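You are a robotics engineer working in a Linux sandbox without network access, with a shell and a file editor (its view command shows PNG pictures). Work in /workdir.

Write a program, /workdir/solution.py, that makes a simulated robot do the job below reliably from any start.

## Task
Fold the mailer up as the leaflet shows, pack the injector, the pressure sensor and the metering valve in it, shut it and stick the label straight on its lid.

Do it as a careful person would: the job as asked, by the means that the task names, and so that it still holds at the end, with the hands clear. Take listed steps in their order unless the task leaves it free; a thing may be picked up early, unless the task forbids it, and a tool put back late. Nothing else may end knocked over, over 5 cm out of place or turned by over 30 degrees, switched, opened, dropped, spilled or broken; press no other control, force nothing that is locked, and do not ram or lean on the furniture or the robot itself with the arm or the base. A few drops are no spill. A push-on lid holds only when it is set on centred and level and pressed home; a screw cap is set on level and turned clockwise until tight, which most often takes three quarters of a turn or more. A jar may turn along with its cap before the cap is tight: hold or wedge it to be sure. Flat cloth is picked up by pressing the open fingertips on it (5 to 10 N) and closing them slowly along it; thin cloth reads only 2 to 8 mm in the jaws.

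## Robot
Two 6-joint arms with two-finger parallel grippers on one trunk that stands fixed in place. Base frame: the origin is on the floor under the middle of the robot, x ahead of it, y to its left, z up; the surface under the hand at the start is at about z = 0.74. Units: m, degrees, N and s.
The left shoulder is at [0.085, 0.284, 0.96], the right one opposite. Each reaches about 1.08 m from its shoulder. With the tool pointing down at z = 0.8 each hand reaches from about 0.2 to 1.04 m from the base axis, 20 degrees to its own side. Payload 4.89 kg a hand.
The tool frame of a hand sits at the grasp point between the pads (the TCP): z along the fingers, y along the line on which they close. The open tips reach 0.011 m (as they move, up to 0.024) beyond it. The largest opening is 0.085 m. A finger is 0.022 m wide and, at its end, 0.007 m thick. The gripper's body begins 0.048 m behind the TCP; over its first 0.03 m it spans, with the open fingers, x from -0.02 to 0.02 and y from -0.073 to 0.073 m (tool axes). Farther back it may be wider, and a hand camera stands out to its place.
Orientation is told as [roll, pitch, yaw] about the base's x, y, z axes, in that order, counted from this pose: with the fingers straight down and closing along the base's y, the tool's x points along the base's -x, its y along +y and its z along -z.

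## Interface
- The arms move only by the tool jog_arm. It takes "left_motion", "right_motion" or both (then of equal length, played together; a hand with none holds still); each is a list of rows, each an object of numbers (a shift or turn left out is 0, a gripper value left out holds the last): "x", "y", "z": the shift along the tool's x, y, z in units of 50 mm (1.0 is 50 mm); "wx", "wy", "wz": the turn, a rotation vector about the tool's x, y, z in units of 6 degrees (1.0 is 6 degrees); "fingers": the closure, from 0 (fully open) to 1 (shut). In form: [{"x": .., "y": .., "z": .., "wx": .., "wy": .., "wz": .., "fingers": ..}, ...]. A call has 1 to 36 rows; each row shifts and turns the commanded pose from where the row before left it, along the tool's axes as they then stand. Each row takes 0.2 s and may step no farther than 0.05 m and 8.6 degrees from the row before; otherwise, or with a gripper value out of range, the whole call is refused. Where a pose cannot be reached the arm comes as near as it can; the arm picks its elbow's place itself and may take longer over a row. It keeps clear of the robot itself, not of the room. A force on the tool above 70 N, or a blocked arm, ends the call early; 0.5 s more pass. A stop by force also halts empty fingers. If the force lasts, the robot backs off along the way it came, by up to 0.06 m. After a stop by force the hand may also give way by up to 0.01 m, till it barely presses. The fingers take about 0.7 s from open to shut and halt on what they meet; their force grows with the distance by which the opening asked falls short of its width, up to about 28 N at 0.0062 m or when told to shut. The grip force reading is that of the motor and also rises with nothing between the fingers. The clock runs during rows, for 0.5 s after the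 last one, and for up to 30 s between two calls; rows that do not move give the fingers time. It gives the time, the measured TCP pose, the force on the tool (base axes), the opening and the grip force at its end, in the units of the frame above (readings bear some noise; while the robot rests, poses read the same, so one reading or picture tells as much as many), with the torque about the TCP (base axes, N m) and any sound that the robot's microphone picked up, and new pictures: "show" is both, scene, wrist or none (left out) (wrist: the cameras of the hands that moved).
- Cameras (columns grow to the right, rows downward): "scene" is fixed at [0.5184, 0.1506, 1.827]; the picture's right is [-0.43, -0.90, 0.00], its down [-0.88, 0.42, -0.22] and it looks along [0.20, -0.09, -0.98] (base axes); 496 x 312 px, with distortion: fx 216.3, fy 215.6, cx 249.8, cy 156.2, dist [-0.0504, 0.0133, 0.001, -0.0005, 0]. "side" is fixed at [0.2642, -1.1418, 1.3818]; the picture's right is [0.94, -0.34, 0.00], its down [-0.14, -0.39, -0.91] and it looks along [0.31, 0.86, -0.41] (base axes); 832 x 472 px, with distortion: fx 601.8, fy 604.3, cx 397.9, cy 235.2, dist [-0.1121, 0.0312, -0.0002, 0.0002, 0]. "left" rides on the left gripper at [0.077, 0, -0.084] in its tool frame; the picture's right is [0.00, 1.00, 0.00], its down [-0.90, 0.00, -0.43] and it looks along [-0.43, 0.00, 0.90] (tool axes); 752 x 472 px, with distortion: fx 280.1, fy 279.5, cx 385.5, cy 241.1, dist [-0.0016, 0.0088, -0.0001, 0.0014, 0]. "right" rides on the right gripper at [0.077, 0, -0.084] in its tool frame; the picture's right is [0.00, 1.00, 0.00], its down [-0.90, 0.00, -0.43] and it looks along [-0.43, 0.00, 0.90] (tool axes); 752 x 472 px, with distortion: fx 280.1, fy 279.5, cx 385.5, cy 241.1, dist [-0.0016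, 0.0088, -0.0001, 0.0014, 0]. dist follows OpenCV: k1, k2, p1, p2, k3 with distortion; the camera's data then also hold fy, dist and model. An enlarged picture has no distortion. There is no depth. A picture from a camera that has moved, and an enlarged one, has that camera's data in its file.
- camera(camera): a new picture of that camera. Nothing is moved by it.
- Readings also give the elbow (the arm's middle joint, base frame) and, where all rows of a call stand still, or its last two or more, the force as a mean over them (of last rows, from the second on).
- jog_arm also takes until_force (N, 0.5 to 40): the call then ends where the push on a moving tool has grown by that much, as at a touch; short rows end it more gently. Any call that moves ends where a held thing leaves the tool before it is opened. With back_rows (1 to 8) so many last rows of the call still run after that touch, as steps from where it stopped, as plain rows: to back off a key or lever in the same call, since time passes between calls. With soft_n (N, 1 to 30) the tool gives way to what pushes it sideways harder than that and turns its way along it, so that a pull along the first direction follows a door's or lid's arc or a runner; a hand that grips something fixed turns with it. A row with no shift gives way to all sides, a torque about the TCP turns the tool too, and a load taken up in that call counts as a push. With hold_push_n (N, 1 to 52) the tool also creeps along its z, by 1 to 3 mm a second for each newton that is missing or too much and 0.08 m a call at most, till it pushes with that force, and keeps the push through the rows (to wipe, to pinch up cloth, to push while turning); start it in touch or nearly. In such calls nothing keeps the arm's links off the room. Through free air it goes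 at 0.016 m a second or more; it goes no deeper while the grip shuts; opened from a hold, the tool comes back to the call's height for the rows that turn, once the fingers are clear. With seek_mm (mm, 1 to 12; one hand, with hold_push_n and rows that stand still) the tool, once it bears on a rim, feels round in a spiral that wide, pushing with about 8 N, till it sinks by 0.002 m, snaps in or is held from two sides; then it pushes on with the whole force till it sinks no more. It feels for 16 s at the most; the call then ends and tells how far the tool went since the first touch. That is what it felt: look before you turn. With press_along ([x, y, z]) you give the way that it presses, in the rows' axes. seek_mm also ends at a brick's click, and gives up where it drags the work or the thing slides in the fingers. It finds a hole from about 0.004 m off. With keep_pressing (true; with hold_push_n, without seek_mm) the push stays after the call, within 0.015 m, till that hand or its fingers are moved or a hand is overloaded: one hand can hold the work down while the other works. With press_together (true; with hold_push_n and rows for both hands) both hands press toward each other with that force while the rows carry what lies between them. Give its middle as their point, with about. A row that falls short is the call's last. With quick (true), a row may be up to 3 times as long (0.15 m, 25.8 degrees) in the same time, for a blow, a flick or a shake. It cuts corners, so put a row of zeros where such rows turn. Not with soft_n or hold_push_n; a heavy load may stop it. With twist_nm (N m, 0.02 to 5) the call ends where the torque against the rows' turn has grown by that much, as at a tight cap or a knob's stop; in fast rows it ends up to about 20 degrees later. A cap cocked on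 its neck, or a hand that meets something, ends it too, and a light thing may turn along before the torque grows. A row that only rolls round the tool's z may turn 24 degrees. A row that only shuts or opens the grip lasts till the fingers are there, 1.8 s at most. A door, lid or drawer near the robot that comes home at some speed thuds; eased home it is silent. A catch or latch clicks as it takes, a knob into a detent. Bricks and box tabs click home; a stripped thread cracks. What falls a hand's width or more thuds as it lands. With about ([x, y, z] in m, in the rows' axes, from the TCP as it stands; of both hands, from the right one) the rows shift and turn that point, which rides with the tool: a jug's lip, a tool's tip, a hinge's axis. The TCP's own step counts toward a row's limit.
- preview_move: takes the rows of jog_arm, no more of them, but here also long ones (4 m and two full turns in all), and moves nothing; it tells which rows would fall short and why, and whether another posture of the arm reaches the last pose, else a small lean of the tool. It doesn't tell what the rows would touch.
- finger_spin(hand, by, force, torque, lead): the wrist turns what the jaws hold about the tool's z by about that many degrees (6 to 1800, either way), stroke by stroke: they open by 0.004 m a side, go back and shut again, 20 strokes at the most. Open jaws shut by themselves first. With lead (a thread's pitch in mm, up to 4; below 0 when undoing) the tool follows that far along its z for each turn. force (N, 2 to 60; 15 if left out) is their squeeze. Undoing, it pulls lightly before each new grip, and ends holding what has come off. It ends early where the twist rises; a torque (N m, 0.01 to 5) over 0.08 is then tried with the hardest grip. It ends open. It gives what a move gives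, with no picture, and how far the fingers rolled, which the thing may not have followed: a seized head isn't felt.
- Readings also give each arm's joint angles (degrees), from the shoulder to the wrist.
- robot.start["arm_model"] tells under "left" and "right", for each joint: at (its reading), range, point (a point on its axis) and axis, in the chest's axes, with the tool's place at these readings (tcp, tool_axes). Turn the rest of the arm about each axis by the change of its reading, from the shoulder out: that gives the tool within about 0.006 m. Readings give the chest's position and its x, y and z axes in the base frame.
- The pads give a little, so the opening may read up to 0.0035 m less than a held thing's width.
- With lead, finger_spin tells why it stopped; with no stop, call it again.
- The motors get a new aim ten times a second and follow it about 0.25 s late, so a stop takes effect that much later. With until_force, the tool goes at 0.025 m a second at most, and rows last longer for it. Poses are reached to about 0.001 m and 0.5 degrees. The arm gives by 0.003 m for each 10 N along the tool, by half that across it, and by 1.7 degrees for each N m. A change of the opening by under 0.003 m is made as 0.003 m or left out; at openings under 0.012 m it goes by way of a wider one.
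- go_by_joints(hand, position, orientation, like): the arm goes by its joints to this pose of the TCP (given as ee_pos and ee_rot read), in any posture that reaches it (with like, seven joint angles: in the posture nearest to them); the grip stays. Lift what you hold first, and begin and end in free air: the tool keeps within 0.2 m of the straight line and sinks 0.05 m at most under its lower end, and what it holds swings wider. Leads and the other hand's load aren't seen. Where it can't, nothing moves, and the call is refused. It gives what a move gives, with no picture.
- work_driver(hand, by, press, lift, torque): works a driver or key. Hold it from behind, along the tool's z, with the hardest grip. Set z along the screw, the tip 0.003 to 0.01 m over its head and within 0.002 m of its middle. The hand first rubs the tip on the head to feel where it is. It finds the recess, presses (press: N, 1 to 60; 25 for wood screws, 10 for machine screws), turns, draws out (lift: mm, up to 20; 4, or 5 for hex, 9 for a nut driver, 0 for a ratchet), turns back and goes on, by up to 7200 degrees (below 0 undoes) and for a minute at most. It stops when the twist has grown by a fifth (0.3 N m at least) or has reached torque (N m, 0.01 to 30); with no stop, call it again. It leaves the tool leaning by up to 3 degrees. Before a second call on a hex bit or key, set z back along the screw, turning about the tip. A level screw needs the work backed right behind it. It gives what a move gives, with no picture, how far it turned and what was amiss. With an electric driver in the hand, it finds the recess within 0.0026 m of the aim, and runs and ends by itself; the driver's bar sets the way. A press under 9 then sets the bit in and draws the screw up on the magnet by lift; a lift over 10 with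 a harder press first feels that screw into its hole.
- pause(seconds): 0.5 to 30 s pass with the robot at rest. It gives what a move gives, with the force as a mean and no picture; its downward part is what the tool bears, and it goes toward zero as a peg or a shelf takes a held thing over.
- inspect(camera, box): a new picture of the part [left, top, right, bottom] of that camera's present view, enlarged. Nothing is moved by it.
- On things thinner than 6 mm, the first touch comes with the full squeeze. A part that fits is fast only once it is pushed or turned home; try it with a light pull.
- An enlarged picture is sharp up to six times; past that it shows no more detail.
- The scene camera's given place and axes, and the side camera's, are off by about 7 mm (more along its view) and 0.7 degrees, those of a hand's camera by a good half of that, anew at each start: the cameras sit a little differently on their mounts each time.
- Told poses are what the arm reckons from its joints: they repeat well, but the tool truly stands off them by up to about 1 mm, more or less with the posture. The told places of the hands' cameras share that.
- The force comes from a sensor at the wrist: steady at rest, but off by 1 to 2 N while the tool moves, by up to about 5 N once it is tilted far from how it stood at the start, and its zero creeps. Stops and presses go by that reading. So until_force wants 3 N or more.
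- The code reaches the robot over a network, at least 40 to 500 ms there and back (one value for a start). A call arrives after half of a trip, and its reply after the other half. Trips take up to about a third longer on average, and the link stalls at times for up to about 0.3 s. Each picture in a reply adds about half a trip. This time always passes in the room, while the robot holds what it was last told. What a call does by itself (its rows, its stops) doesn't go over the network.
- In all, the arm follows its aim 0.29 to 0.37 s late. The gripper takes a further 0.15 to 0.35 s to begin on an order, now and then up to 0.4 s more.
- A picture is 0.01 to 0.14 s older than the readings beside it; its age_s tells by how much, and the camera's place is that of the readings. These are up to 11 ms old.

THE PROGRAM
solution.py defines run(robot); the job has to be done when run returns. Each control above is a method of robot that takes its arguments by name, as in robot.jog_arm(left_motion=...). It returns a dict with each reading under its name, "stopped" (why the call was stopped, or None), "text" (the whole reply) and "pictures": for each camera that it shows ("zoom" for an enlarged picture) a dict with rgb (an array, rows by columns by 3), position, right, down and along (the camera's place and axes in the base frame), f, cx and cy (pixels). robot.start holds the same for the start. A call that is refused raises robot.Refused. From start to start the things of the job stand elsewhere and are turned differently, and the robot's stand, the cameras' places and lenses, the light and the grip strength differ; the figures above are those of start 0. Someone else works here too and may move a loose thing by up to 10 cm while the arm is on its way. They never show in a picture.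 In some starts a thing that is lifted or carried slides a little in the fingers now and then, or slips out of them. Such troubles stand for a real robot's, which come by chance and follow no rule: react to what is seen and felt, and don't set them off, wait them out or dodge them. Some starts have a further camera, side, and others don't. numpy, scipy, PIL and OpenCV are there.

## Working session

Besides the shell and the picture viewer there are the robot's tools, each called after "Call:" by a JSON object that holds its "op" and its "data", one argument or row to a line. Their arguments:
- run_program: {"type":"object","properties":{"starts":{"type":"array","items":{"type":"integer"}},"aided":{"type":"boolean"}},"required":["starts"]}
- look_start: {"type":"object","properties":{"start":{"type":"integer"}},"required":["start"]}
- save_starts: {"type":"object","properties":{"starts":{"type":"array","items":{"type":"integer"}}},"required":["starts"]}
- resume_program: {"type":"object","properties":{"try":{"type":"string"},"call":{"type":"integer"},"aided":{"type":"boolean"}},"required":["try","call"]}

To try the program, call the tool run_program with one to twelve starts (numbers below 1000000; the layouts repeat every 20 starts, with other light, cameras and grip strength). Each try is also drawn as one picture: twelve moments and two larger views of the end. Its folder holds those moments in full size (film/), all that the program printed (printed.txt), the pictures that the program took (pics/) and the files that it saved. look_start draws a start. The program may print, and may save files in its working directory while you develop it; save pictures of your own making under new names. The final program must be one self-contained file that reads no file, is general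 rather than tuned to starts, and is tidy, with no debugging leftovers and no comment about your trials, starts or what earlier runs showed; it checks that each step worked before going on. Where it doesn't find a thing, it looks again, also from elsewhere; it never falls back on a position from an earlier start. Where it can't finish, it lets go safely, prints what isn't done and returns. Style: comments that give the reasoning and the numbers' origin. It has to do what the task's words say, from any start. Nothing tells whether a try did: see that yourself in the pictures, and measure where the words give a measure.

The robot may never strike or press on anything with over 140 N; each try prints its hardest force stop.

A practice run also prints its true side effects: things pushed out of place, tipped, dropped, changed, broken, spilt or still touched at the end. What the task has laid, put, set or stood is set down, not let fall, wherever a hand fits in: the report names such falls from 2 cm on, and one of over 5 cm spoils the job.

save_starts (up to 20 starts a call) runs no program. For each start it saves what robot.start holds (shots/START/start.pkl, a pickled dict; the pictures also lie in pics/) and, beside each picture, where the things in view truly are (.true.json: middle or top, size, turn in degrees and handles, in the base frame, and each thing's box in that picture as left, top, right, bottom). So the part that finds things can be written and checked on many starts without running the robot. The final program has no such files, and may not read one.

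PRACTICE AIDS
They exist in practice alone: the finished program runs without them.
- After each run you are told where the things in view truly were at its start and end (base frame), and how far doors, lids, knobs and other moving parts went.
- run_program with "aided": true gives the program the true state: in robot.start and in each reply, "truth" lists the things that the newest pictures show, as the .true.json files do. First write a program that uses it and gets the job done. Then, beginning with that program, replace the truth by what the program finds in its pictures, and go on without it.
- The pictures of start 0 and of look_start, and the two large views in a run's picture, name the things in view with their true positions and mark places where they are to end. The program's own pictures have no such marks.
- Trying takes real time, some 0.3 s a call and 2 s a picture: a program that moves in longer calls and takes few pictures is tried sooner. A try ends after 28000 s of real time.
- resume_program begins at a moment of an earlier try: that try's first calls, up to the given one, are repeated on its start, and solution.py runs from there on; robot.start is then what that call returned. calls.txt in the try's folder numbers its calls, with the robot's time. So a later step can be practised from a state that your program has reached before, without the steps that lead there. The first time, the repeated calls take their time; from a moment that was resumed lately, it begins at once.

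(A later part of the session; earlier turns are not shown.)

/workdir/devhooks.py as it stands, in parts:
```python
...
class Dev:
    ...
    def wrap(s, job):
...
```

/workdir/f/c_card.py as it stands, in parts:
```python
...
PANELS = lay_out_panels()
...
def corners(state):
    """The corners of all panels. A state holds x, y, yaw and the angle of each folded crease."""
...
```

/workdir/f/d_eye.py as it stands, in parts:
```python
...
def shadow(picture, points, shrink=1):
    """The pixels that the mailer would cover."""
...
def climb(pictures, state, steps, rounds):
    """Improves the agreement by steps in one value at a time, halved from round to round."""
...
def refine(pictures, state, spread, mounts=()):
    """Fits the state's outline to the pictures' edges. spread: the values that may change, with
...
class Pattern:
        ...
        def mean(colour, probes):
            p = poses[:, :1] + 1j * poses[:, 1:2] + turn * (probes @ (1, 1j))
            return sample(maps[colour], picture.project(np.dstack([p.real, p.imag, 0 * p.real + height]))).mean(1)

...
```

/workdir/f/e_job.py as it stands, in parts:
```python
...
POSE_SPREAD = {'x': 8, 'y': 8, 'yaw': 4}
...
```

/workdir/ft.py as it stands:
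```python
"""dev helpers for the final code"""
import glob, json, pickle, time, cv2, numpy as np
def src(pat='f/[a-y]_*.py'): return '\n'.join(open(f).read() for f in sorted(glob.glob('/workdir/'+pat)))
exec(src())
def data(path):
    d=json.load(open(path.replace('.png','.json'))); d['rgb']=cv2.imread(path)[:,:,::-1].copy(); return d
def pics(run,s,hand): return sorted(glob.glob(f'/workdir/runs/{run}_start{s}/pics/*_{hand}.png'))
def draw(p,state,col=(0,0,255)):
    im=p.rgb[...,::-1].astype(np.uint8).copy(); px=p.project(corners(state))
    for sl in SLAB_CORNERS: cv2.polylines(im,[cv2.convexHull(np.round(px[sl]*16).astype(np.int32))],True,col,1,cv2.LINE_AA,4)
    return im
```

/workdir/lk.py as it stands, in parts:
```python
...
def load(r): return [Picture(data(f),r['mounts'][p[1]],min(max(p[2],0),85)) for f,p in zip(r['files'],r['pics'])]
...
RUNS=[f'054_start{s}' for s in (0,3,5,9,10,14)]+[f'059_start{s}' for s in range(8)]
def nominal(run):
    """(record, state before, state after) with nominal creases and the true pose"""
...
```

```bash
cd /workdir && cat f/j_lid.py lk.py t9.py lg.py
```

```text
# ---------------------------------------------------------------- the lid

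HINGE = V(0, HALF_WIDTH, CARD / 2 + WALL_HEIGHT)


def along(angle):
    """The direction of a panel that leans forward from upright by that angle."""
    return V(0, -sind(angle), cosd(angle))


def brim(lid):
    return HINGE + LID_WIDTH * along(lid)


def fold_wing(job, s):
    """Turns the wing in loosely held, as far as the wrist can; then pinches it flat against the lid,
    from where it springs back to a right angle."""
    take_hold(job, -s, pin)
    b, rig, root = job.box, job.rig, HINGE + V(s * LID_LENGTH, 0, 52)

    def held(fold, gap=6, out=0):
        return b.at(root + (20 + out) * V(s * cosd(fold), -sind(fold), 0), sided(s, -fold, 55, 90 - fold), gap)

    def over(u, front, back):
        """One finger that far in front of the lid, and the other that far (negative: behind it)."""
        return b.at(root + V(s * u, -(front + back) / 2, -3), sided(s, 0, 55, 90), front - back)

    rig.go(s, b.at((s * 185, 30, 190), sided(s, 0, 40, 90), 40), held(0, 40, 45), held(0, 40), held(0), (), ())
    rig.go(s, *map(held, range(8, 121, 8)))
    rig.go(s, held(105), held(90), held(75, 12), held(62, 24), held(62, 24, 42))
    rig.go(s, over(55, 26, -16), over(20, 26, -16), over(2, 25, -16), over(-5, 23, -4), over(-32, 21, -3))
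    rig.go(s, over(-30, 5, -2), (), (), ())
    rig.go(s, over(-30, 24, -8), over(-5, 26, -12), over(20, 26, -12), over(70, 26, -12))
    job.look({f'{HAND[s]} lid wing': 93})


def fold_tuck_flap(job):
    """Turns the flap in while tipping the lid back, which keeps the wrist above the table and leaves
    the box open for packing."""
    take_hold(job, -1, pin)
    b, rig = job.box, job.rig

    def held(lid, fold, gap=7, out=0):
        return b.at(brim(lid) + V(25, 0, 0) + (20 + out) * along(lid + fold), rot('x', lid + fold) @ tool(0, 20, 90), gap)

    lid, fold = job.angle('lid'), job.angle('tuck flap')
    if abs(lid) < 8 and fold < 15:
        lid = fold = 0
    rig.go(1, b.at((110, -20, 215), tool(0, 20, 90), 40), held(lid, fold, 40, 50), held(lid, fold, 40), held(lid, fold), (), ())
    rig.go(1, *[held(*step) for step in np.linspace((lid, fold), (-70, 138), 13)[1:]])
    rig.go(1, held(-73, 120), held(-74, 100))
    rig.go(1, held(-62, 90), held(-48, 80), held(-36, 72, 24), held(-34, 68, 24, 50))
    job.look({'tuck flap': 70, 'lid': -30})


def shut_lid(job):
    """The back finger brings the lid forward. Then the front finger bends the tuck flap in under it,
    so that its edge passes inside the front wall, and the lid is pushed down."""
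    take_hold(job, -1, steady)
    b, rig = job.box, job.rig

    def on_lid(lid, below=20):
        return brim(lid) - below * along(max(lid, 0)) + CARD / 2 * along(lid - 90)

    def behind(p, lean, gap):
        """The inner edge of the back fingertip at p."""
        return b.at(p + V(-5, 0, 1.5) + along(lean + 90) * gap / 2, rot('x', lean) @ tool(0, 8, 90), gap)

    def spanning(lid, fold):
        span = on_lid(lid) - brim(lid) - 27 * along(lid + fold) - CARD / 2 * along(lid + fold - 90)
        return behind(on_lid(lid), math.degrees(math.atan2(span[2], span[1])), np.linalg.norm(span))

    rig.go(1, b.at((40, 70, 225), tool(0, 8, 90), 80),
           *[behind(on_lid(*step), 0, 80) for step in ((-45, -60), (-45, 0), (-30, 12), (-15, 12), (0, 12), (15, 16), (30,), (42,), (50,))])
    rig.go(1, behind(on_lid(50), -8, 80), behind(on_lid(50), -8, 43), (), spanning(50, 70), spanning(50, 85))
    rig.go(1, spanning(50, 100), spanning(52, 112), spanning(56, 120), ())
    rig.go(1, spanning(62, 119), spanning(67, 116), spanning(70, 113))
    rig.go(1, behind(on_lid(72), 14, 46), *[behind(on_lid(lid), 6, 55) for lid in (80, 87, 94)])
    rig.go(1, behind(on_lid(90) + 70 * UP, 8, 55))
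    job.look({'lid': 92, 'tuck flap': 88})


# ---------------------------------------------------------------- packing

# name: (u and v of the grip, forward lean of the hand, which keeps its knuckles off the lid).
# Valve and sensor lie along the back wall and the injector in front of them, its port forward.
SEATS = {'metering valve': (43, 21, 17), 'pressure sensor': (-48, 22, 17), 'injector': (4, -6, -2)}


def in_box(job, name):
    return bool(np.all(abs(job.box.local(job.parts[name][0].origin)[:2]) < (88, 44)))


def pack_part(job, name):
    """Carries a part low over the table, and lifts it over the wall only when it gets there."""
    job.look()
    yaw = pick_up(job, name, 40)
    if yaw is None:
        return
    b, (part, port), (u, v, lean), width = job.box, job.parts[name], SEATS[name], GRIPS[name][1]
    last = wrap(yaw + b.yaw + (180 if port > 0 else 0) - part.yaw)
    axes = rot('x', lean) @ upright(last - b.yaw)
    put = lambda z: b.at(V(port * u, v, CARD + 11) + (z - 6) * along(lean), axes, width)[:2]
    beside = lambda z: b.at((-215, -10, z), upright(last - b.yaw), width)[0]
    path = spinning(job.rig.aim[-1][0], beside(40), yaw, last) + [(beside(75),), put(70), put(14)]
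    if set_down(job, name, path, put(-3), put(75)):
        job.rig.go(-1, b.at((-130, -20, 140), axes, width)[:2])
        picture, = job.pictures_from({-1: viewpoint(b.world((0, -35, 330)), b.world((0, 0, 0)), b.yaw + 90)})
        seen = parts_in(picture, [name])
        job.parts.update(seen)
        if not seen:
            find_parts(job, [name])


# ---------------------------------------------------------------- the label
# Half of it sticks out of the feeder. It peels off with 2 to 3 N if it is lifted by the very corner;
# held nearer its middle it clings hard enough to lift the feeder.

LABEL_GRIP, LABEL_TOOL = V(43, -14.5, 2.1), tool(-90, 65, 90)
LID_TOP = 54.5


def label_grip(frame, shift=(0, 0, 0), gap=0):
    return frame.at(LABEL_GRIP + shift, LABEL_TOOL, gap)


def see_label(job):
    """From close by, for the corner has to be met within a few mm."""
    for _ in range(3):
        was = job.label
        picture, = job.pictures_from({1: viewpoint(was.world((0, -110, 215)), was.origin, was.yaw + 90)})
        matches = FEEDER.find(picture, was)
        if matches[0][0] < 0.42:
            find_feeder(job)
            continue
        score, job.label = LABEL.find(picture, matches[0][1])[0]
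        DEV.part('label', score, (job.label, 1))  #dev
        if np.linalg.norm(job.label.origin - was.origin) < 15:
            return
    raise GiveUp('the label was not found')


def take_label(job):
    see_label(job)
    f, rig = job.label, job.rig
    rig.go(1, f.at((43, -90, 110), tool(-90, 30, 90), 30), label_grip(f, (0, -45, 25), 30), label_grip(f, gap=30))
    rig.go(1, label_grip(f), (), (), ())
    rig.go(1, label_grip(f, (0, 0, 10)), step=2)
    rig.go(1, label_grip(f, (0, 0, 40)), label_grip(f, (0, -30, 70)), step=10)


def stick_label(job):
    """It only sticks where it is pressed, and it clings to the finger under it: the left hand presses
    it down before the right one draws out, and then dabs it all over."""
    let_go(job)
    take_label(job)
    b, rig = job.box, job.rig
    spot = Frame(*b.world((20, 0, 0))[:2], b.yaw, LID_TOP)    # as on the leaflet
    dab = lambda u, v, z: spot.at((u, v, z), sided(-1, 0, 12, 90), on=UP)
    rig.go(1, label_grip(spot, (0, -10, 80)), label_grip(spot, (0, 0, 35)), step=20)
    picture, = job.pictures_from({-1: viewpoint(spot.world((-130, 10, 240)), spot.origin, b.yaw + 60)})
    rig.go(1, label_grip(spot, (0, 4, 19)), label_grip(spot, (0, 1, 7)), step=4)
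    picture = job.picture(-1)
    rig.go(-1, spot.at((-90, 0, 110), sided(-1, 0, 25)), dab(-50, 14, 70), dab(-9, 14, 30), dab(-9, 14, 4))
    rig.go(-1, dab(-9, 14, -8), (), step=3)
    rig.go(1, (None, None, 8), (), ())
    rig.go(1, label_grip(spot, (0, -11, 7))[:2], label_grip(spot, (0, -25, 12))[:2], step=1.5)
    rig.go(1, label_grip(spot, (0, -50, 60))[:2], b.at((150, -90, 170), tool(-90, 30, 60), 8), job.lookout(1))
    rig.go(-1, dab(-9, 14, 10))
    for v in (20, 0, -20):
        rig.go(-1, *[point for u in (-34, -11, 11, 34) for point in (dab(u, v, 10), dab(u, v, -4), (), dab(u, v, 10))], step=20)
    rig.go(-1, dab(34, -20, 70))
    picture, = job.pictures_from({-1: viewpoint(spot.world((0, -30, 260)), spot.origin, b.yaw + 90)})
    score, label = LABEL.find(picture, spot, LID_TOP)[0]
    DEV.part('label', score, (label, 1))  #dev
    job.look()
"""offline access to the looks of a run"""
from ft import *
import os
def looks(run):
    L=pickle.load(open(f'/workdir/runs/{run}/looks.pkl','rb'))
    files=sorted(f for f in glob.glob(f'/workdir/runs/{run}/pics/*.png') if not os.path.basename(f).startswith('000'))
    P=[r for r in L if r['kind']=='picture']; byn={r['pic'][0]:(f,r) for f,r in zip(files,P)}
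    out=[]
    for r in L:
        if r['kind']=='look':
            r['files']=[byn[p[0]][0] for p in r['pics']]; out.append(r)
    return out,byn
def load(r): return [Picture(data(f),r['mounts'][p[1]],min(max(p[2],0),85)) for f,p in zip(r['files'],r['pics'])]
STOP={'054_start0':141,'054_start3':165,'054_start5':193,'054_start9':169,'059_start3':195,'059_start4':98,'059_start6':161}
RUNS=[f'054_start{s}' for s in (0,3,5,9,10,14)]+[f'059_start{s}' for s in range(8)]
def nominal(run):
    """(record, state before, state after) with nominal creases and the true pose"""
    L,_=looks(run); cre={}; out=[]
    for r in L[1:]:
        if r['pics'][0][0]>=STOP.get(run,9999): break
        if r['prior'] and r['prior'].get('front wall')==90 and r['prior'].get('back wall')==90: cre={**cre,'front wall':90,'back wall':90}
        before=dict(cre); cre={**cre,**(r['folded'] or {})}
        if 'x' not in r['truth']: continue
        pose={k:r['truth'][k] for k in ('x','y','yaw')}
        out.append((r,{**before,**pose},{**cre,**pose}))
    return out
from lk import *
import sys, collections
M=collections.defaultdict(list)
STEP={'x':8,'y':8,'yaw':3}
def margins(P,b,a,folded):
    a,sa=climb(P,a,STEP,3); out={}
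    big=[c for c in folded if abs(folded[c]-b.get(c,0))>25]
    for c in big:
        out[c]=sa-max(agreement(P,{**a,c:b.get(c,0)+k*(a[c]-b.get(c,0))}) for k in (0,))
    if len(big)>1: out['all '+big[0]]=sa-climb(P,b,STEP,3)[1]
    if 'wall top' in ' '.join(big):
        h=big[0].split()[0]; out['sprung '+h]=sa-agreement(P,{**a,h+' outer wall':45,h+' wall top':45,h+' inner wall':60})
    return out
for run in RUNS:
    N=nominal(run); last=None
    for r,b,a in N:
        P=load(r)
        if r['folded']:
            for c,m in margins(P,b,a,r['folded']).items(): M[c,len(P),'pos'].append(m)
            if last:
                P0,a0=last; pose={k:a0[k] for k in STEP}
                for c,m in margins(P0,{**b,**pose},{**a,**pose},r['folded']).items(): M[c,len(P0),'neg'].append(m)
        last=(P,a)
for k,v in sorted(M.items()): print(k,np.round(sorted(v)).astype(int).tolist())
"""lg.py RUN_startS from to [keep-regex]: compact log lines by call number"""
import sys,re
a,b=int(sys.argv[2]),int(sys.argv[3]); keep=sys.argv[4] if len(sys.argv)>4 else '.'; n=0
for l in open(f'runs/{sys.argv[1]}/log.txt'):
    if l[0].isdigit(): n=int(l.split()[0])
    if a<=n<=b:
        if l[0].isdigit():
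            l=re.sub(r' t\d+ ',' ',l,count=1); l=re.sub(r' ([a-z]+)=-?\d+',lambda m:m.group(0) if re.match(keep,m.group(1)) else '',l)
        l=l.replace('; the commanded pose is now the measured one','').replace('the held thing left the tool','LEFT')
        print(l.rstrip()[:210])
```

```bash
cd /workdir && cat ft.py && cat > t10.py <<'E'
"""pose errors, fit quality and outcome margins with nominal creases"""
from lk import *
import sys, collections, time
STEP={'x':8,'y':8,'yaw':3}
def quality(P,state):
    pts=corners(state); v=np.concatenate([p.vote[shadow(p,pts,2)>0] for p in P])
    return (v>0.5).sum()/max((abs(v)>0.5).sum(),1), (abs(v)>0.5).mean()
R=[]
for run in RUNS[int(sys.argv[1])::2]:
    for r,b,a in nominal(run):
        P=load(r); t=time.process_time()
        g={**a,**{k:r['prior'][k] for k in STEP}}
        c,s=climb(P,g,STEP,3)
        f,n=refine(P,c,{**POSE_SPREAD,**{k:6 for k in PANELS if c.get(k)}})
        e=lambda st:[st['x']-a['x'],st['y']-a['y'],wrap(st['yaw']-a['yaw'])]
        q=quality(P,{**c,**{k:f[k] for k in STEP}})
        off=quality(P,{**a,'x':a['x']+20,'y':a['y']+20})[0]
        R.append((run,r['pics'][0][0],len(P),len([k for k in a if a[k]])-3,*e(c),*e(f),n,*q,off,time.process_time()-t,max(abs(wrap(f[k]-a[k])) for k in f if k in PANELS) if len(a)>3 else 0))
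pickle.dump(R,open(f'v/t10_{sys.argv[1]}.pkl','wb'))
E
(python3 t10.py 0 & python3 t10.py 1; wait) && cat > t10s.py <<'E'
import pickle,numpy as np
R=sum([pickle.load(open(f'v/t10_{i}.pkl','rb')) for i in (0,1)],[])
A=np.array([r[1:] for r in R],float)
np.set_printoptions(precision=2,suppress=True,linewidth=200)
for k in sorted(set(A[:,2])):
    B=A[A[:,2]==k]
    print(int(k),len(B),'climb max',abs(B[:,3:6]).max(0),'refine mean',B[:,6:9].mean(0),'max',abs(B[:,6:9]).max(0),'n',B[:,9].min(),'q',B[:,10].min().round(2),B[:,11].min().round(2),'off',B[:,12].max().round(2),'t',B[:,13].max().round(1),'dcrease',B[:,14].max().round())
for r in R:
    if max(abs(r[7]),abs(r[8]))>2.5 or abs(r[9])>1: print(r[0],np.array(r[1:]))
E
python3 t10s.py
```

```text
"""dev helpers for the final code"""
import glob, json, pickle, time, cv2, numpy as np
def src(pat='f/[a-y]_*.py'): return '\n'.join(open(f).read() for f in sorted(glob.glob('/workdir/'+pat)))
exec(src())
def data(path):
    d=json.load(open(path.replace('.png','.json'))); d['rgb']=cv2.imread(path)[:,:,::-1].copy(); return d
def pics(run,s,hand): return sorted(glob.glob(f'/workdir/runs/{run}_start{s}/pics/*_{hand}.png'))
def draw(p,state,col=(0,0,255)):
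    im=p.rgb[...,::-1].astype(np.uint8).copy(); px=p.project(corners(state))
    for sl in SLAB_CORNERS: cv2.polylines(im,[cv2.convexHull(np.round(px[sl]*16).astype(np.int32))],True,col,1,cv2.LINE_AA,4)
    return im
0 56 climb max [3.97 2.   0.89] refine mean [ 0.06  0.1  -0.08] max [1.79 1.94 0.63] n 318.0 q 0.98 0.97 off 0.92 t 0.2 dcrease 0.0
1 30 climb max [7.53 3.27 0.68] refine mean [ 0.71  0.12 -0.02] max [6.16 1.84 0.58] n 103.0 q 0.84 0.9 off 0.94 t 0.2 dcrease 8.0
2 13 climb max [6.66 5.57 2.14] refine mean [ 1.28  0.48 -0.35] max [3.01 2.61 0.79] n 146.0 q 0.96 0.88 off 0.95 t 0.1 dcrease 5.0
4 40 climb max [10.01  4.75  2.78] refine mean [ 0.59  0.25 -0.05] max [2.2  2.35 0.73] n 157.0 q 0.95 0.89 off 0.94 t 0.2 dcrease 7.0
6 14 climb max [7.94 5.68 2.1 ] refine mean [ 1.15 -0.09  0.29] max [2.61 1.73 0.81] n 150.0 q 0.96 0.88 off 0.88 t 0.1 dcrease 7.0
7 39 climb max [6.53 4.88 3.02] refine mean [0.7  0.18 0.02] max [2.59 2.59 0.89] n 114.0 q 0.94 0.87 off 0.91 t 0.2 dcrease 7.0
8 43 climb max [5.29 6.09 2.04] refine mean [-0.08  0.39 -0.02] max [2.18 2.64 0.8 ] n 119.0 q 0.93 0.79 off 0.93 t 0.2 dcrease 7.0
9 3 climb max [4.69 4.34 1.48] refine mean [ 0.65  0.7  -0.04] max [0.77 1.13 0.11] n 132.0 q 0.96 0.86 off 0.97 t 0.2 dcrease 20.0
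10 23 climb max [ 4.27 13.56  1.88] refine mean [-0.74  0.66 -0.09] max [2.21 2.33 0.53] n 124.0 q 0.95 0.78 off 0.96 t 0.2 dcrease 28.0
12 11 climb max [4.64 4.55 1.03] refine mean [-0.19  0.47 -0.05] max [1.29 2.33 0.41] n 102.0 q 0.98 0.82 off 0.96 t 0.2 dcrease 2.0
13 20 climb max [3.23 5.11 1.03] refine mean [-0.61  0.5   0.13] max [2.56 2.3  0.5 ] n 99.0 q 0.97 0.76 off 0.96 t 0.2 dcrease 3.0
14 6 climb max [2.33 4.46 0.9 ] refine mean [-0.91  0.73  0.34] max [1.73 2.27 0.71] n 133.0 q 0.96 0.75 off 0.96 t 0.1 dcrease 2.0
15 10 climb max [4.42 2.57 1.01] refine mean [ 0.38  0.55 -0.09] max [0.98 0.95 0.22] n 127.0 q 0.78 0.83 off 0.97 t 0.2 dcrease 4.0
16 54 climb max [4.4  4.29 2.3 ] refine mean [-0.77  0.71 -0.14] max [1.73 2.66 0.68] n 128.0 q 0.79 0.8 off 0.98 t 0.3 dcrease 7.0
054_start10 [ 82.     1.     2.     6.64   3.8   -0.99   2.9    0.96  -0.23 146.     0.96   0.89   0.95   0.08   4.73]
054_start10 [104.     1.     6.     4.11  -2.52   1.18   2.61   0.78   0.47 150.     0.98   0.89   0.83   0.09   0.61]
054_start10 [108.     1.     7.     4.    -3.34   1.23   2.59   0.4    0.6  114.     0.96   0.88   0.82   0.1    2.31]
054_start10 [122.     1.     8.     1.89   6.09   0.01   2.18   2.53  -0.29 125.     0.93   0.82   0.89   0.1    2.29]
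059_start0 [ 63.     2.     1.     7.53  -0.44   0.28   6.16   0.25   0.58 103.     0.84   0.93   0.78   0.17   8.09]
059_start0 [114.     1.     7.     5.61  -3.78   0.48   2.02  -2.59  -0.19 136.     0.96   0.88   0.82   0.09   4.2 ]
059_start2 [200.     1.    13.     1.12   4.46  -0.52  -2.56   0.28   0.41 131.     0.98   0.81   0.95   0.13   1.73]
054_start3 [ 78.     2.     1.     6.01  -0.98   0.08   6.05  -0.27  -0.27 125.     0.84   0.93   0.77   0.13   8.45]
054_start9 [122.     1.     6.     7.94  -1.63   2.1    2.51   0.22   0.73 160.     0.97   0.9    0.83   0.09   6.77]
054_start14 [ 94.     1.     2.     5.86   4.9   -0.83   3.01   0.58  -0.23 150.     0.97   0.89   0.95   0.07   4.4 ]
059_start3 [ 74.     2.     1.     2.57  -0.75  -0.28   2.88  -0.83   0.27 133.     0.86   0.94   0.77   0.14   5.46]
059_start7 [ 69.     1.     2.     3.1    4.93  -0.93   1.46   2.61  -0.36 152.     0.97   0.88   0.94   0.08   3.28]
059_start7 [109.     1.     8.     4.24   4.22  -0.96   0.72   2.64  -0.42 127.     0.94   0.8    0.9    0.1    3.14]
059_start7 [304.     1.    16.     0.39   4.09  -0.59  -1.01   2.66  -0.47 172.     0.97   0.96   0.84   0.16   1.84]
```

```bash
cd /workdir && cat > t11.py <<'E'
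from lk import *
import collections
D=collections.defaultdict(list)
for run in RUNS:
    for r,b,a in nominal(run):
        n=len([k for k in a if a[k]])-3
        for k,v in r['truth'].items():
            if k in PANELS and abs(v-a.get(k,0))>7: D[n,k,a.get(k,0)].append(round(v))
for k,v in sorted(D.items()): print(k,v)
E
python3 t11.py; python3 lg.py 059_start0 50 68 '.'
```

```text
(1, 'left back ear', 0) [11, 8, 8]
(2, 'left back ear', 0) [8]
(4, 'left back ear', 0) [8, 8]
(9, 'left back ear', 89) [81]
(9, 'left outer wall', 50) [20]
(10, 'left back ear', 89) [79, 78]
(10, 'left front ear', 89) [80, 79]
(10, 'left outer wall', 50) [21, 37, 34, 27, 12, 33, 34, 29]
(13, 'left lid wing', 93) [86, 86]
(14, 'left lid wing', 93) [86, 86]
(16, 'left lid wing', 93) [86, 86, 86, 86, 86, 86, 86, 86, 86, 86, 86, 86]
(16, 'lid', -30) [-37, -37]
50 raise_back_wall+23 l[0,0,0]e2g85 R[0,-2,2]e1g0  (517 8 -89 t12)
51 raise_back_wall+24 L[0,0,1]e2g85 r[0,-2,2]e1g0  (517 8 -89 t12)
52 raise_back_wall+25 l[1,0,1]e2g85 R[0,-2,1]e1g0  (517 8 -89 t5)
53 astride+3 l[0,0,1]e2g85 R[1,-3,2]e1g85  (517 8 -90 t5)
54 astride+4 l[0,0,0]e2g85 R[0,-5,18]e7g86 bw=5 lid=3 (517 8 -90 t0)
55 astride+5 l[0,0,0]e2g85 R[1,-6,27]e6g86 bw=5 lid=3 (517 8 -90 t0)
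56 raise_back_wall+27 L[2,0,-1]e2g0 r[-8,-5,28]e13g86 bw=42 lid=4 (513 8 -90 t35)
57 raise_back_wall+28 L[6,0,0]e3g0 r[-23,-7,27]e14g86 bw=22 lbe=2 (506 8 -89 t56)
58 raise_back_wall+29 L[0,0,0]e2g0 r[-4,-3,30]e7g86 bw=13 (515 9 -89 t0)
59 raise_back_wall+30 l[0,0,0]e2g0 R[1,-3,2]e27g85 bw=14 (517 8 -89 t13) ['stopped in row 4 (right hand): LEFT']
60 raise_back_wall+30 l[0,0,0]e0g0 R[1,-3,2]e1g85 bw=14 (517 8 -89 t13)
61 raise_back_wall+30 l[0,0,0]e0g0 R[1,-3,2]e1g85 bw=14 (517 8 -89 t13)
62 look+5 L[1,0,1]e0g0 R[1,1,1]e1g85  (517 8 -89 t13)
LOOK [63, 64] (521.8 7.5 -88.0) err x+4.8 y-0.5 yaw+1.0 OVERRIDE
# try raise_back_wall
65 raise_back_wall+22 L[1,0,1]e1g85 R[1,-2,2]e0g0 bw=14 (516 8 -89 t4)
66 raise_back_wall+23 l[1,-1,1]e1g85 R[1,-2,4]e1g0 bw=10 fw=-2 lid=-2 (515 8 -89 t11)
67 raise_back_wall+24 L[1,0,1]e1g85 r[0,-2,3]e0g0 bw=10 fw=-3 lid=-3 (514 6 -91 t11)
68 raise_back_wall+25 l[1,0,0]e1g85 R[0,-2,1]e1g0 bw=14 lid=-2 (515 6 -91 t8)
```

```bash
cd /workdir && for r in 054_start{0,3,5,9,10,14} 059_start{0,1,2,3,4,5,6,7}; do echo $r; grep -E 'raise_back_wall\+(27|28|29) ' runs/$r/log.txt | cut -c1-120; done
```

```text
054_start0
56 raise_back_wall+27 t99 L[1,-1,-1]e1g0 r[1,-4,29]e6g86 bw=85 lid=6 (517 8 -90 t0) 
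57 raise_back_wall+28 t102 L[9,1,4]e5g0 r[1,-4,29]e6g86 bw=136 lbe=-3 lid=-4 (517 8 -90 t0) 
58 raise_back_wall+29 t105 L[1,0,0]e1g0 r[2,-5,29]e6g86 bw=66 (517 8 -90 t0) 
054_start3
72 raise_back_wall+27 t118 L[1,2,2]e1g0 r[-11,-2,29]e12g86 bw=42 lid=3 (511 -40 -90 t35) 
73 raise_back_wall+28 t120 L[4,2,4]e3g0 r[-23,-2,26]e14g86 bw=23 (505 -39 -89 t56) 
74 raise_back_wall+29 t124 L[0,1,1]e2g0 r[-6,-2,29]e6g86 bw=15 (514 -39 -89 t0) 
87 raise_back_wall+27 t148 L[1,2,3]e1g0 r[1,-1,28]e6g86 bw=85 lid=5 (513 -42 -91 t0) 
88 raise_back_wall+28 t150 L[10,2,7]e5g0 r[0,-1,27]e6g86 bw=136 lbe=-3 lid=-6 (513 -42 -91 t0) 
89 raise_back_wall+29 t153 L[0,1,1]e2g0 r[2,-2,28]e6g86 bw=66 (513 -42 -91 t0) 
054_start5
103 raise_back_wall+27 t196 L[2,0,1]e1g0 r[1,-1,28]e6g86 bw=87 lid=6 (516 -48 -92 t0) 
104 raise_back_wall+28 t199 L[11,0,6]e4g0 r[1,-1,28]e6g86 bw=138 lbe=-5 lid=-6 (516 -48 -92 t0) 
105 raise_back_wall+29 t203 L[1,0,0]e2g0 r[1,-2,28]e6g86 bw=68 (516 -48 -92 t0) 
054_start9
84 raise_back_wall+27 t145 L[3,1,0]e2g0 r[0,-4,28]e6g86 bw=86 lid=6 (516 90 -91 t0) 
85 raise_back_wall+28 t147 L[12,-1,4]e4g0 r[-1,-4,28]e6g86 bw=137 lbe=-4 lid=-5 (516 90 -91 t0) 
86 raise_back_wall+29 t150 L[1,0,-1]e1g0 r[0,-4,27]e6g86 bw=66 (516 90 -91 t0) 
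054_start10
66 raise_back_wall+27 t135 L[1,0,1]e0g0 r[2,-2,28]e7g85 bw=85 lid=6 (565 -1 -90 t0) 
67 raise_back_wall+28 t138 L[10,-1,6]e4g0 r[1,-2,27]e7g85 bw=136 lbe=-3 lid=-5 (565 -1 -90 t0) 
68 raise_back_wall+29 t142 L[1,-1,1]e1g0 r[2,-2,28]e7g85 bw=67 (565 -1 -90 t0) 
054_start14
78 raise_back_wall+27 t136 L[2,-1,2]e1g0 r[0,-2,27]e6g86 bw=86 lid=6 (616 8 -90 t0) 
79 raise_back_wall+28 t138 L[11,-1,6]e3g0 r[-2,-2,26]e6g86 bw=136 lbe=-3 lid=-5 (615 9 -90 t0) 
80 raise_back_wall+29 t143 L[0,-2,2]e2g0 r[0,-2,29]e6g86 bw=66 (615 9 -90 t0) 
059_start0
56 raise_back_wall+27 t100 L[2,0,-1]e2g0 r[-8,-5,28]e13g86 bw=42 lid=4 (513 8 -90 t35) 
57 raise_back_wall+28 t103 L[6,0,0]e3g0 r[-23,-7,27]e14g86 bw=22 lbe=2 (506 8 -89 t56) 
58 raise_back_wall+29 t107 L[0,0,0]e2g0 r[-4,-3,30]e7g86 bw=13 (515 9 -89 t0) 
72 raise_back_wall+27 t132 L[1,0,-1]e1g0 r[0,-5,29]e6g86 bw=87 lid=5 (514 6 -91 t0) 
73 raise_back_wall+28 t135 L[12,1,6]e5g0 r[-2,-5,29]e6g86 bw=138 lbe=-6 lid=-7 (514 6 -90 t0) 
74 raise_back_wall+29 t138 L[1,0,1]e2g0 r[-1,-5,29]e6g86 bw=67 (514 6 -90 t0) 
059_start1
116 raise_back_wall+27 t222 L[2,4,2]e2g0 r[0,-3,29]e6g86 bw=86 lid=6 (516 22 -92 t0) 
117 raise_back_wall+28 t224 L[11,2,9]e4g0 r[0,-2,29]e6g86 bw=137 lbe=-5 lid=-6 (515 22 -91 t0) 
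118 raise_back_wall+29 t228 L[0,4,2]e2g0 r[0,-2,29]e6g86 bw=66 (515 22 -91 t0) 
059_start2
64 raise_back_wall+27 t100 L[3,0,-2]e1g0 r[-1,-2,27]e6g86 bw=86 lid=5 (518 -50 -92 t0) 
65 raise_back_wall+28 t102 L[12,-2,2]e3g0 r[-3,-2,27]e6g86 bw=137 lbe=-4 lid=-6 (517 -50 -91 t0) 
66 raise_back_wall+29 t106 L[1,-1,0]e1g0 r[-3,-1,28]e6g86 bw=66 (517 -50 -91 t0) 
059_start3
66 raise_back_wall+27 t112 L[2,2,3]e1g0 r[-14,-2,28]e14g86 bw=28 lid=3 (510 -40 -90 t45) 
67 raise_back_wall+28 t113 L[3,3,4]e43g0 r[-10,-1,26]e13g86 bw=30 llw=5 lid=5 (512 -40 -90 t36) ['stopped in row 3 (left
68 raise_back_wall+28 t115 L[4,3,4]e2g0 r[-22,-2,27]e4g86 bw=21 lbe=4 (506 -39 -90 t56) 
69 raise_back_wall+29 t118 L[0,1,1]e1g0 r[-4,-3,30]e6g87 bw=8 lbe=11 (515 -40 -92 t0) 
83 raise_back_wall+27 t142 L[1,2,2]e0g0 r[1,-2,29]e6g86 bw=85 lbe=11 lid=5 (516 -40 -92 t0) 
84 raise_back_wall+28 t144 L[8,1,7]e3g0 r[-2,-4,28]e6g86 bw=135 lid=-3 (514 -40 -92 t0) 
85 raise_back_wall+29 t149 L[0,1,1]e1g0 r[-1,-2,28]e6g86 bw=65 lbe=8 (514 -40 -92 t0) 
059_start4
90 raise_back_wall+27 t158 L[1,-1,5]e1g0 r[1,-4,27]e6g86 bw=86 lid=5 (515 -53 -89 t0) 
91 raise_back_wall+28 t160 L[10,0,11]e4g0 r[0,-4,27]e7g86 bw=137 lbe=-4 lid=-6 (515 -53 -89 t0) 
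92 raise_back_wall+29 t164 L[0,-1,4]e3g0 r[1,-4,27]e7g86 bw=66 (515 -53 -89 t0) 
105 raise_back_wall+27 t188 L[1,-2,6]e3g0 r[1,-3,27]e6g86 bw=88 lid=2 (515 -53 -89 t0) 
106 raise_back_wall+28 t190 L[10,-1,11]e5g0 r[2,-2,26]e6g86 bw=137 lbe=-4 lid=-5 (515 -53 -89 t0) 
107 raise_back_wall+29 t194 L[0,-1,4]e2g0 r[1,-4,29]e6g86 bw=71 (515 -53 -89 t0) 
120 raise_back_wall+27 t218 L[1,-2,6]e3g0 r[1,-2,27]e6g86 bw=88 lid=2 (515 -53 -89 t0) 
121 raise_back_wall+28 t220 L[11,-2,10]e4g0 r[1,-3,27]e6g86 bw=138 lbe=-5 lid=-6 (515 -53 -89 t0) 
122 raise_back_wall+29 t224 L[0,-1,4]e3g0 r[1,-3,30]e6g86 bw=74 (515 -52 -89 t0) 
059_start5
103 raise_back_wall+27 t198 L[2,1,1]e1g0 r[1,-2,28]e6g86 bw=86 lid=5 (517 -48 -92 t0) 
104 raise_back_wall+28 t201 L[12,0,5]e4g0 r[-1,-2,28]e6g86 bw=137 lbe=-4 lid=-6 (516 -48 -91 t0) 
105 raise_back_wall+29 t204 L[1,0,0]e1g0 r[-1,-2,28]e6g86 bw=67 (516 -48 -91 t0) 
059_start6
55 raise_back_wall+27 t93 L[4,2,-2]e1g0 r[-3,-1,28]e6g86 bw=87 lid=5 (617 -49 -90 t0) 
56 raise_back_wall+28 t96 L[14,3,4]e4g0 r[-4,-2,27]e6g86 bw=138 lbe=-6 lid=-6 (617 -49 -90 t0) 
57 raise_back_wall+29 t99 L[2,2,0]e1g0 r[-4,-1,28]e6g86 bw=67 (617 -49 -90 t0) 
059_start7
53 raise_back_wall+27 t85 L[1,2,0]e1g0 r[1,-4,28]e6g86 bw=86 lid=6 (517 -40 -90 t0) 
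54 raise_back_wall+28 t88 L[10,2,6]e5g0 r[1,-4,27]e6g86 bw=137 lbe=-5 lid=-5 (517 -40 -90 t0) 
55 raise_back_wall+29 t91 L[1,1,1]e1g0 r[1,-4,28]e6g86 bw=66 (517 -40 -90 t0) 
```

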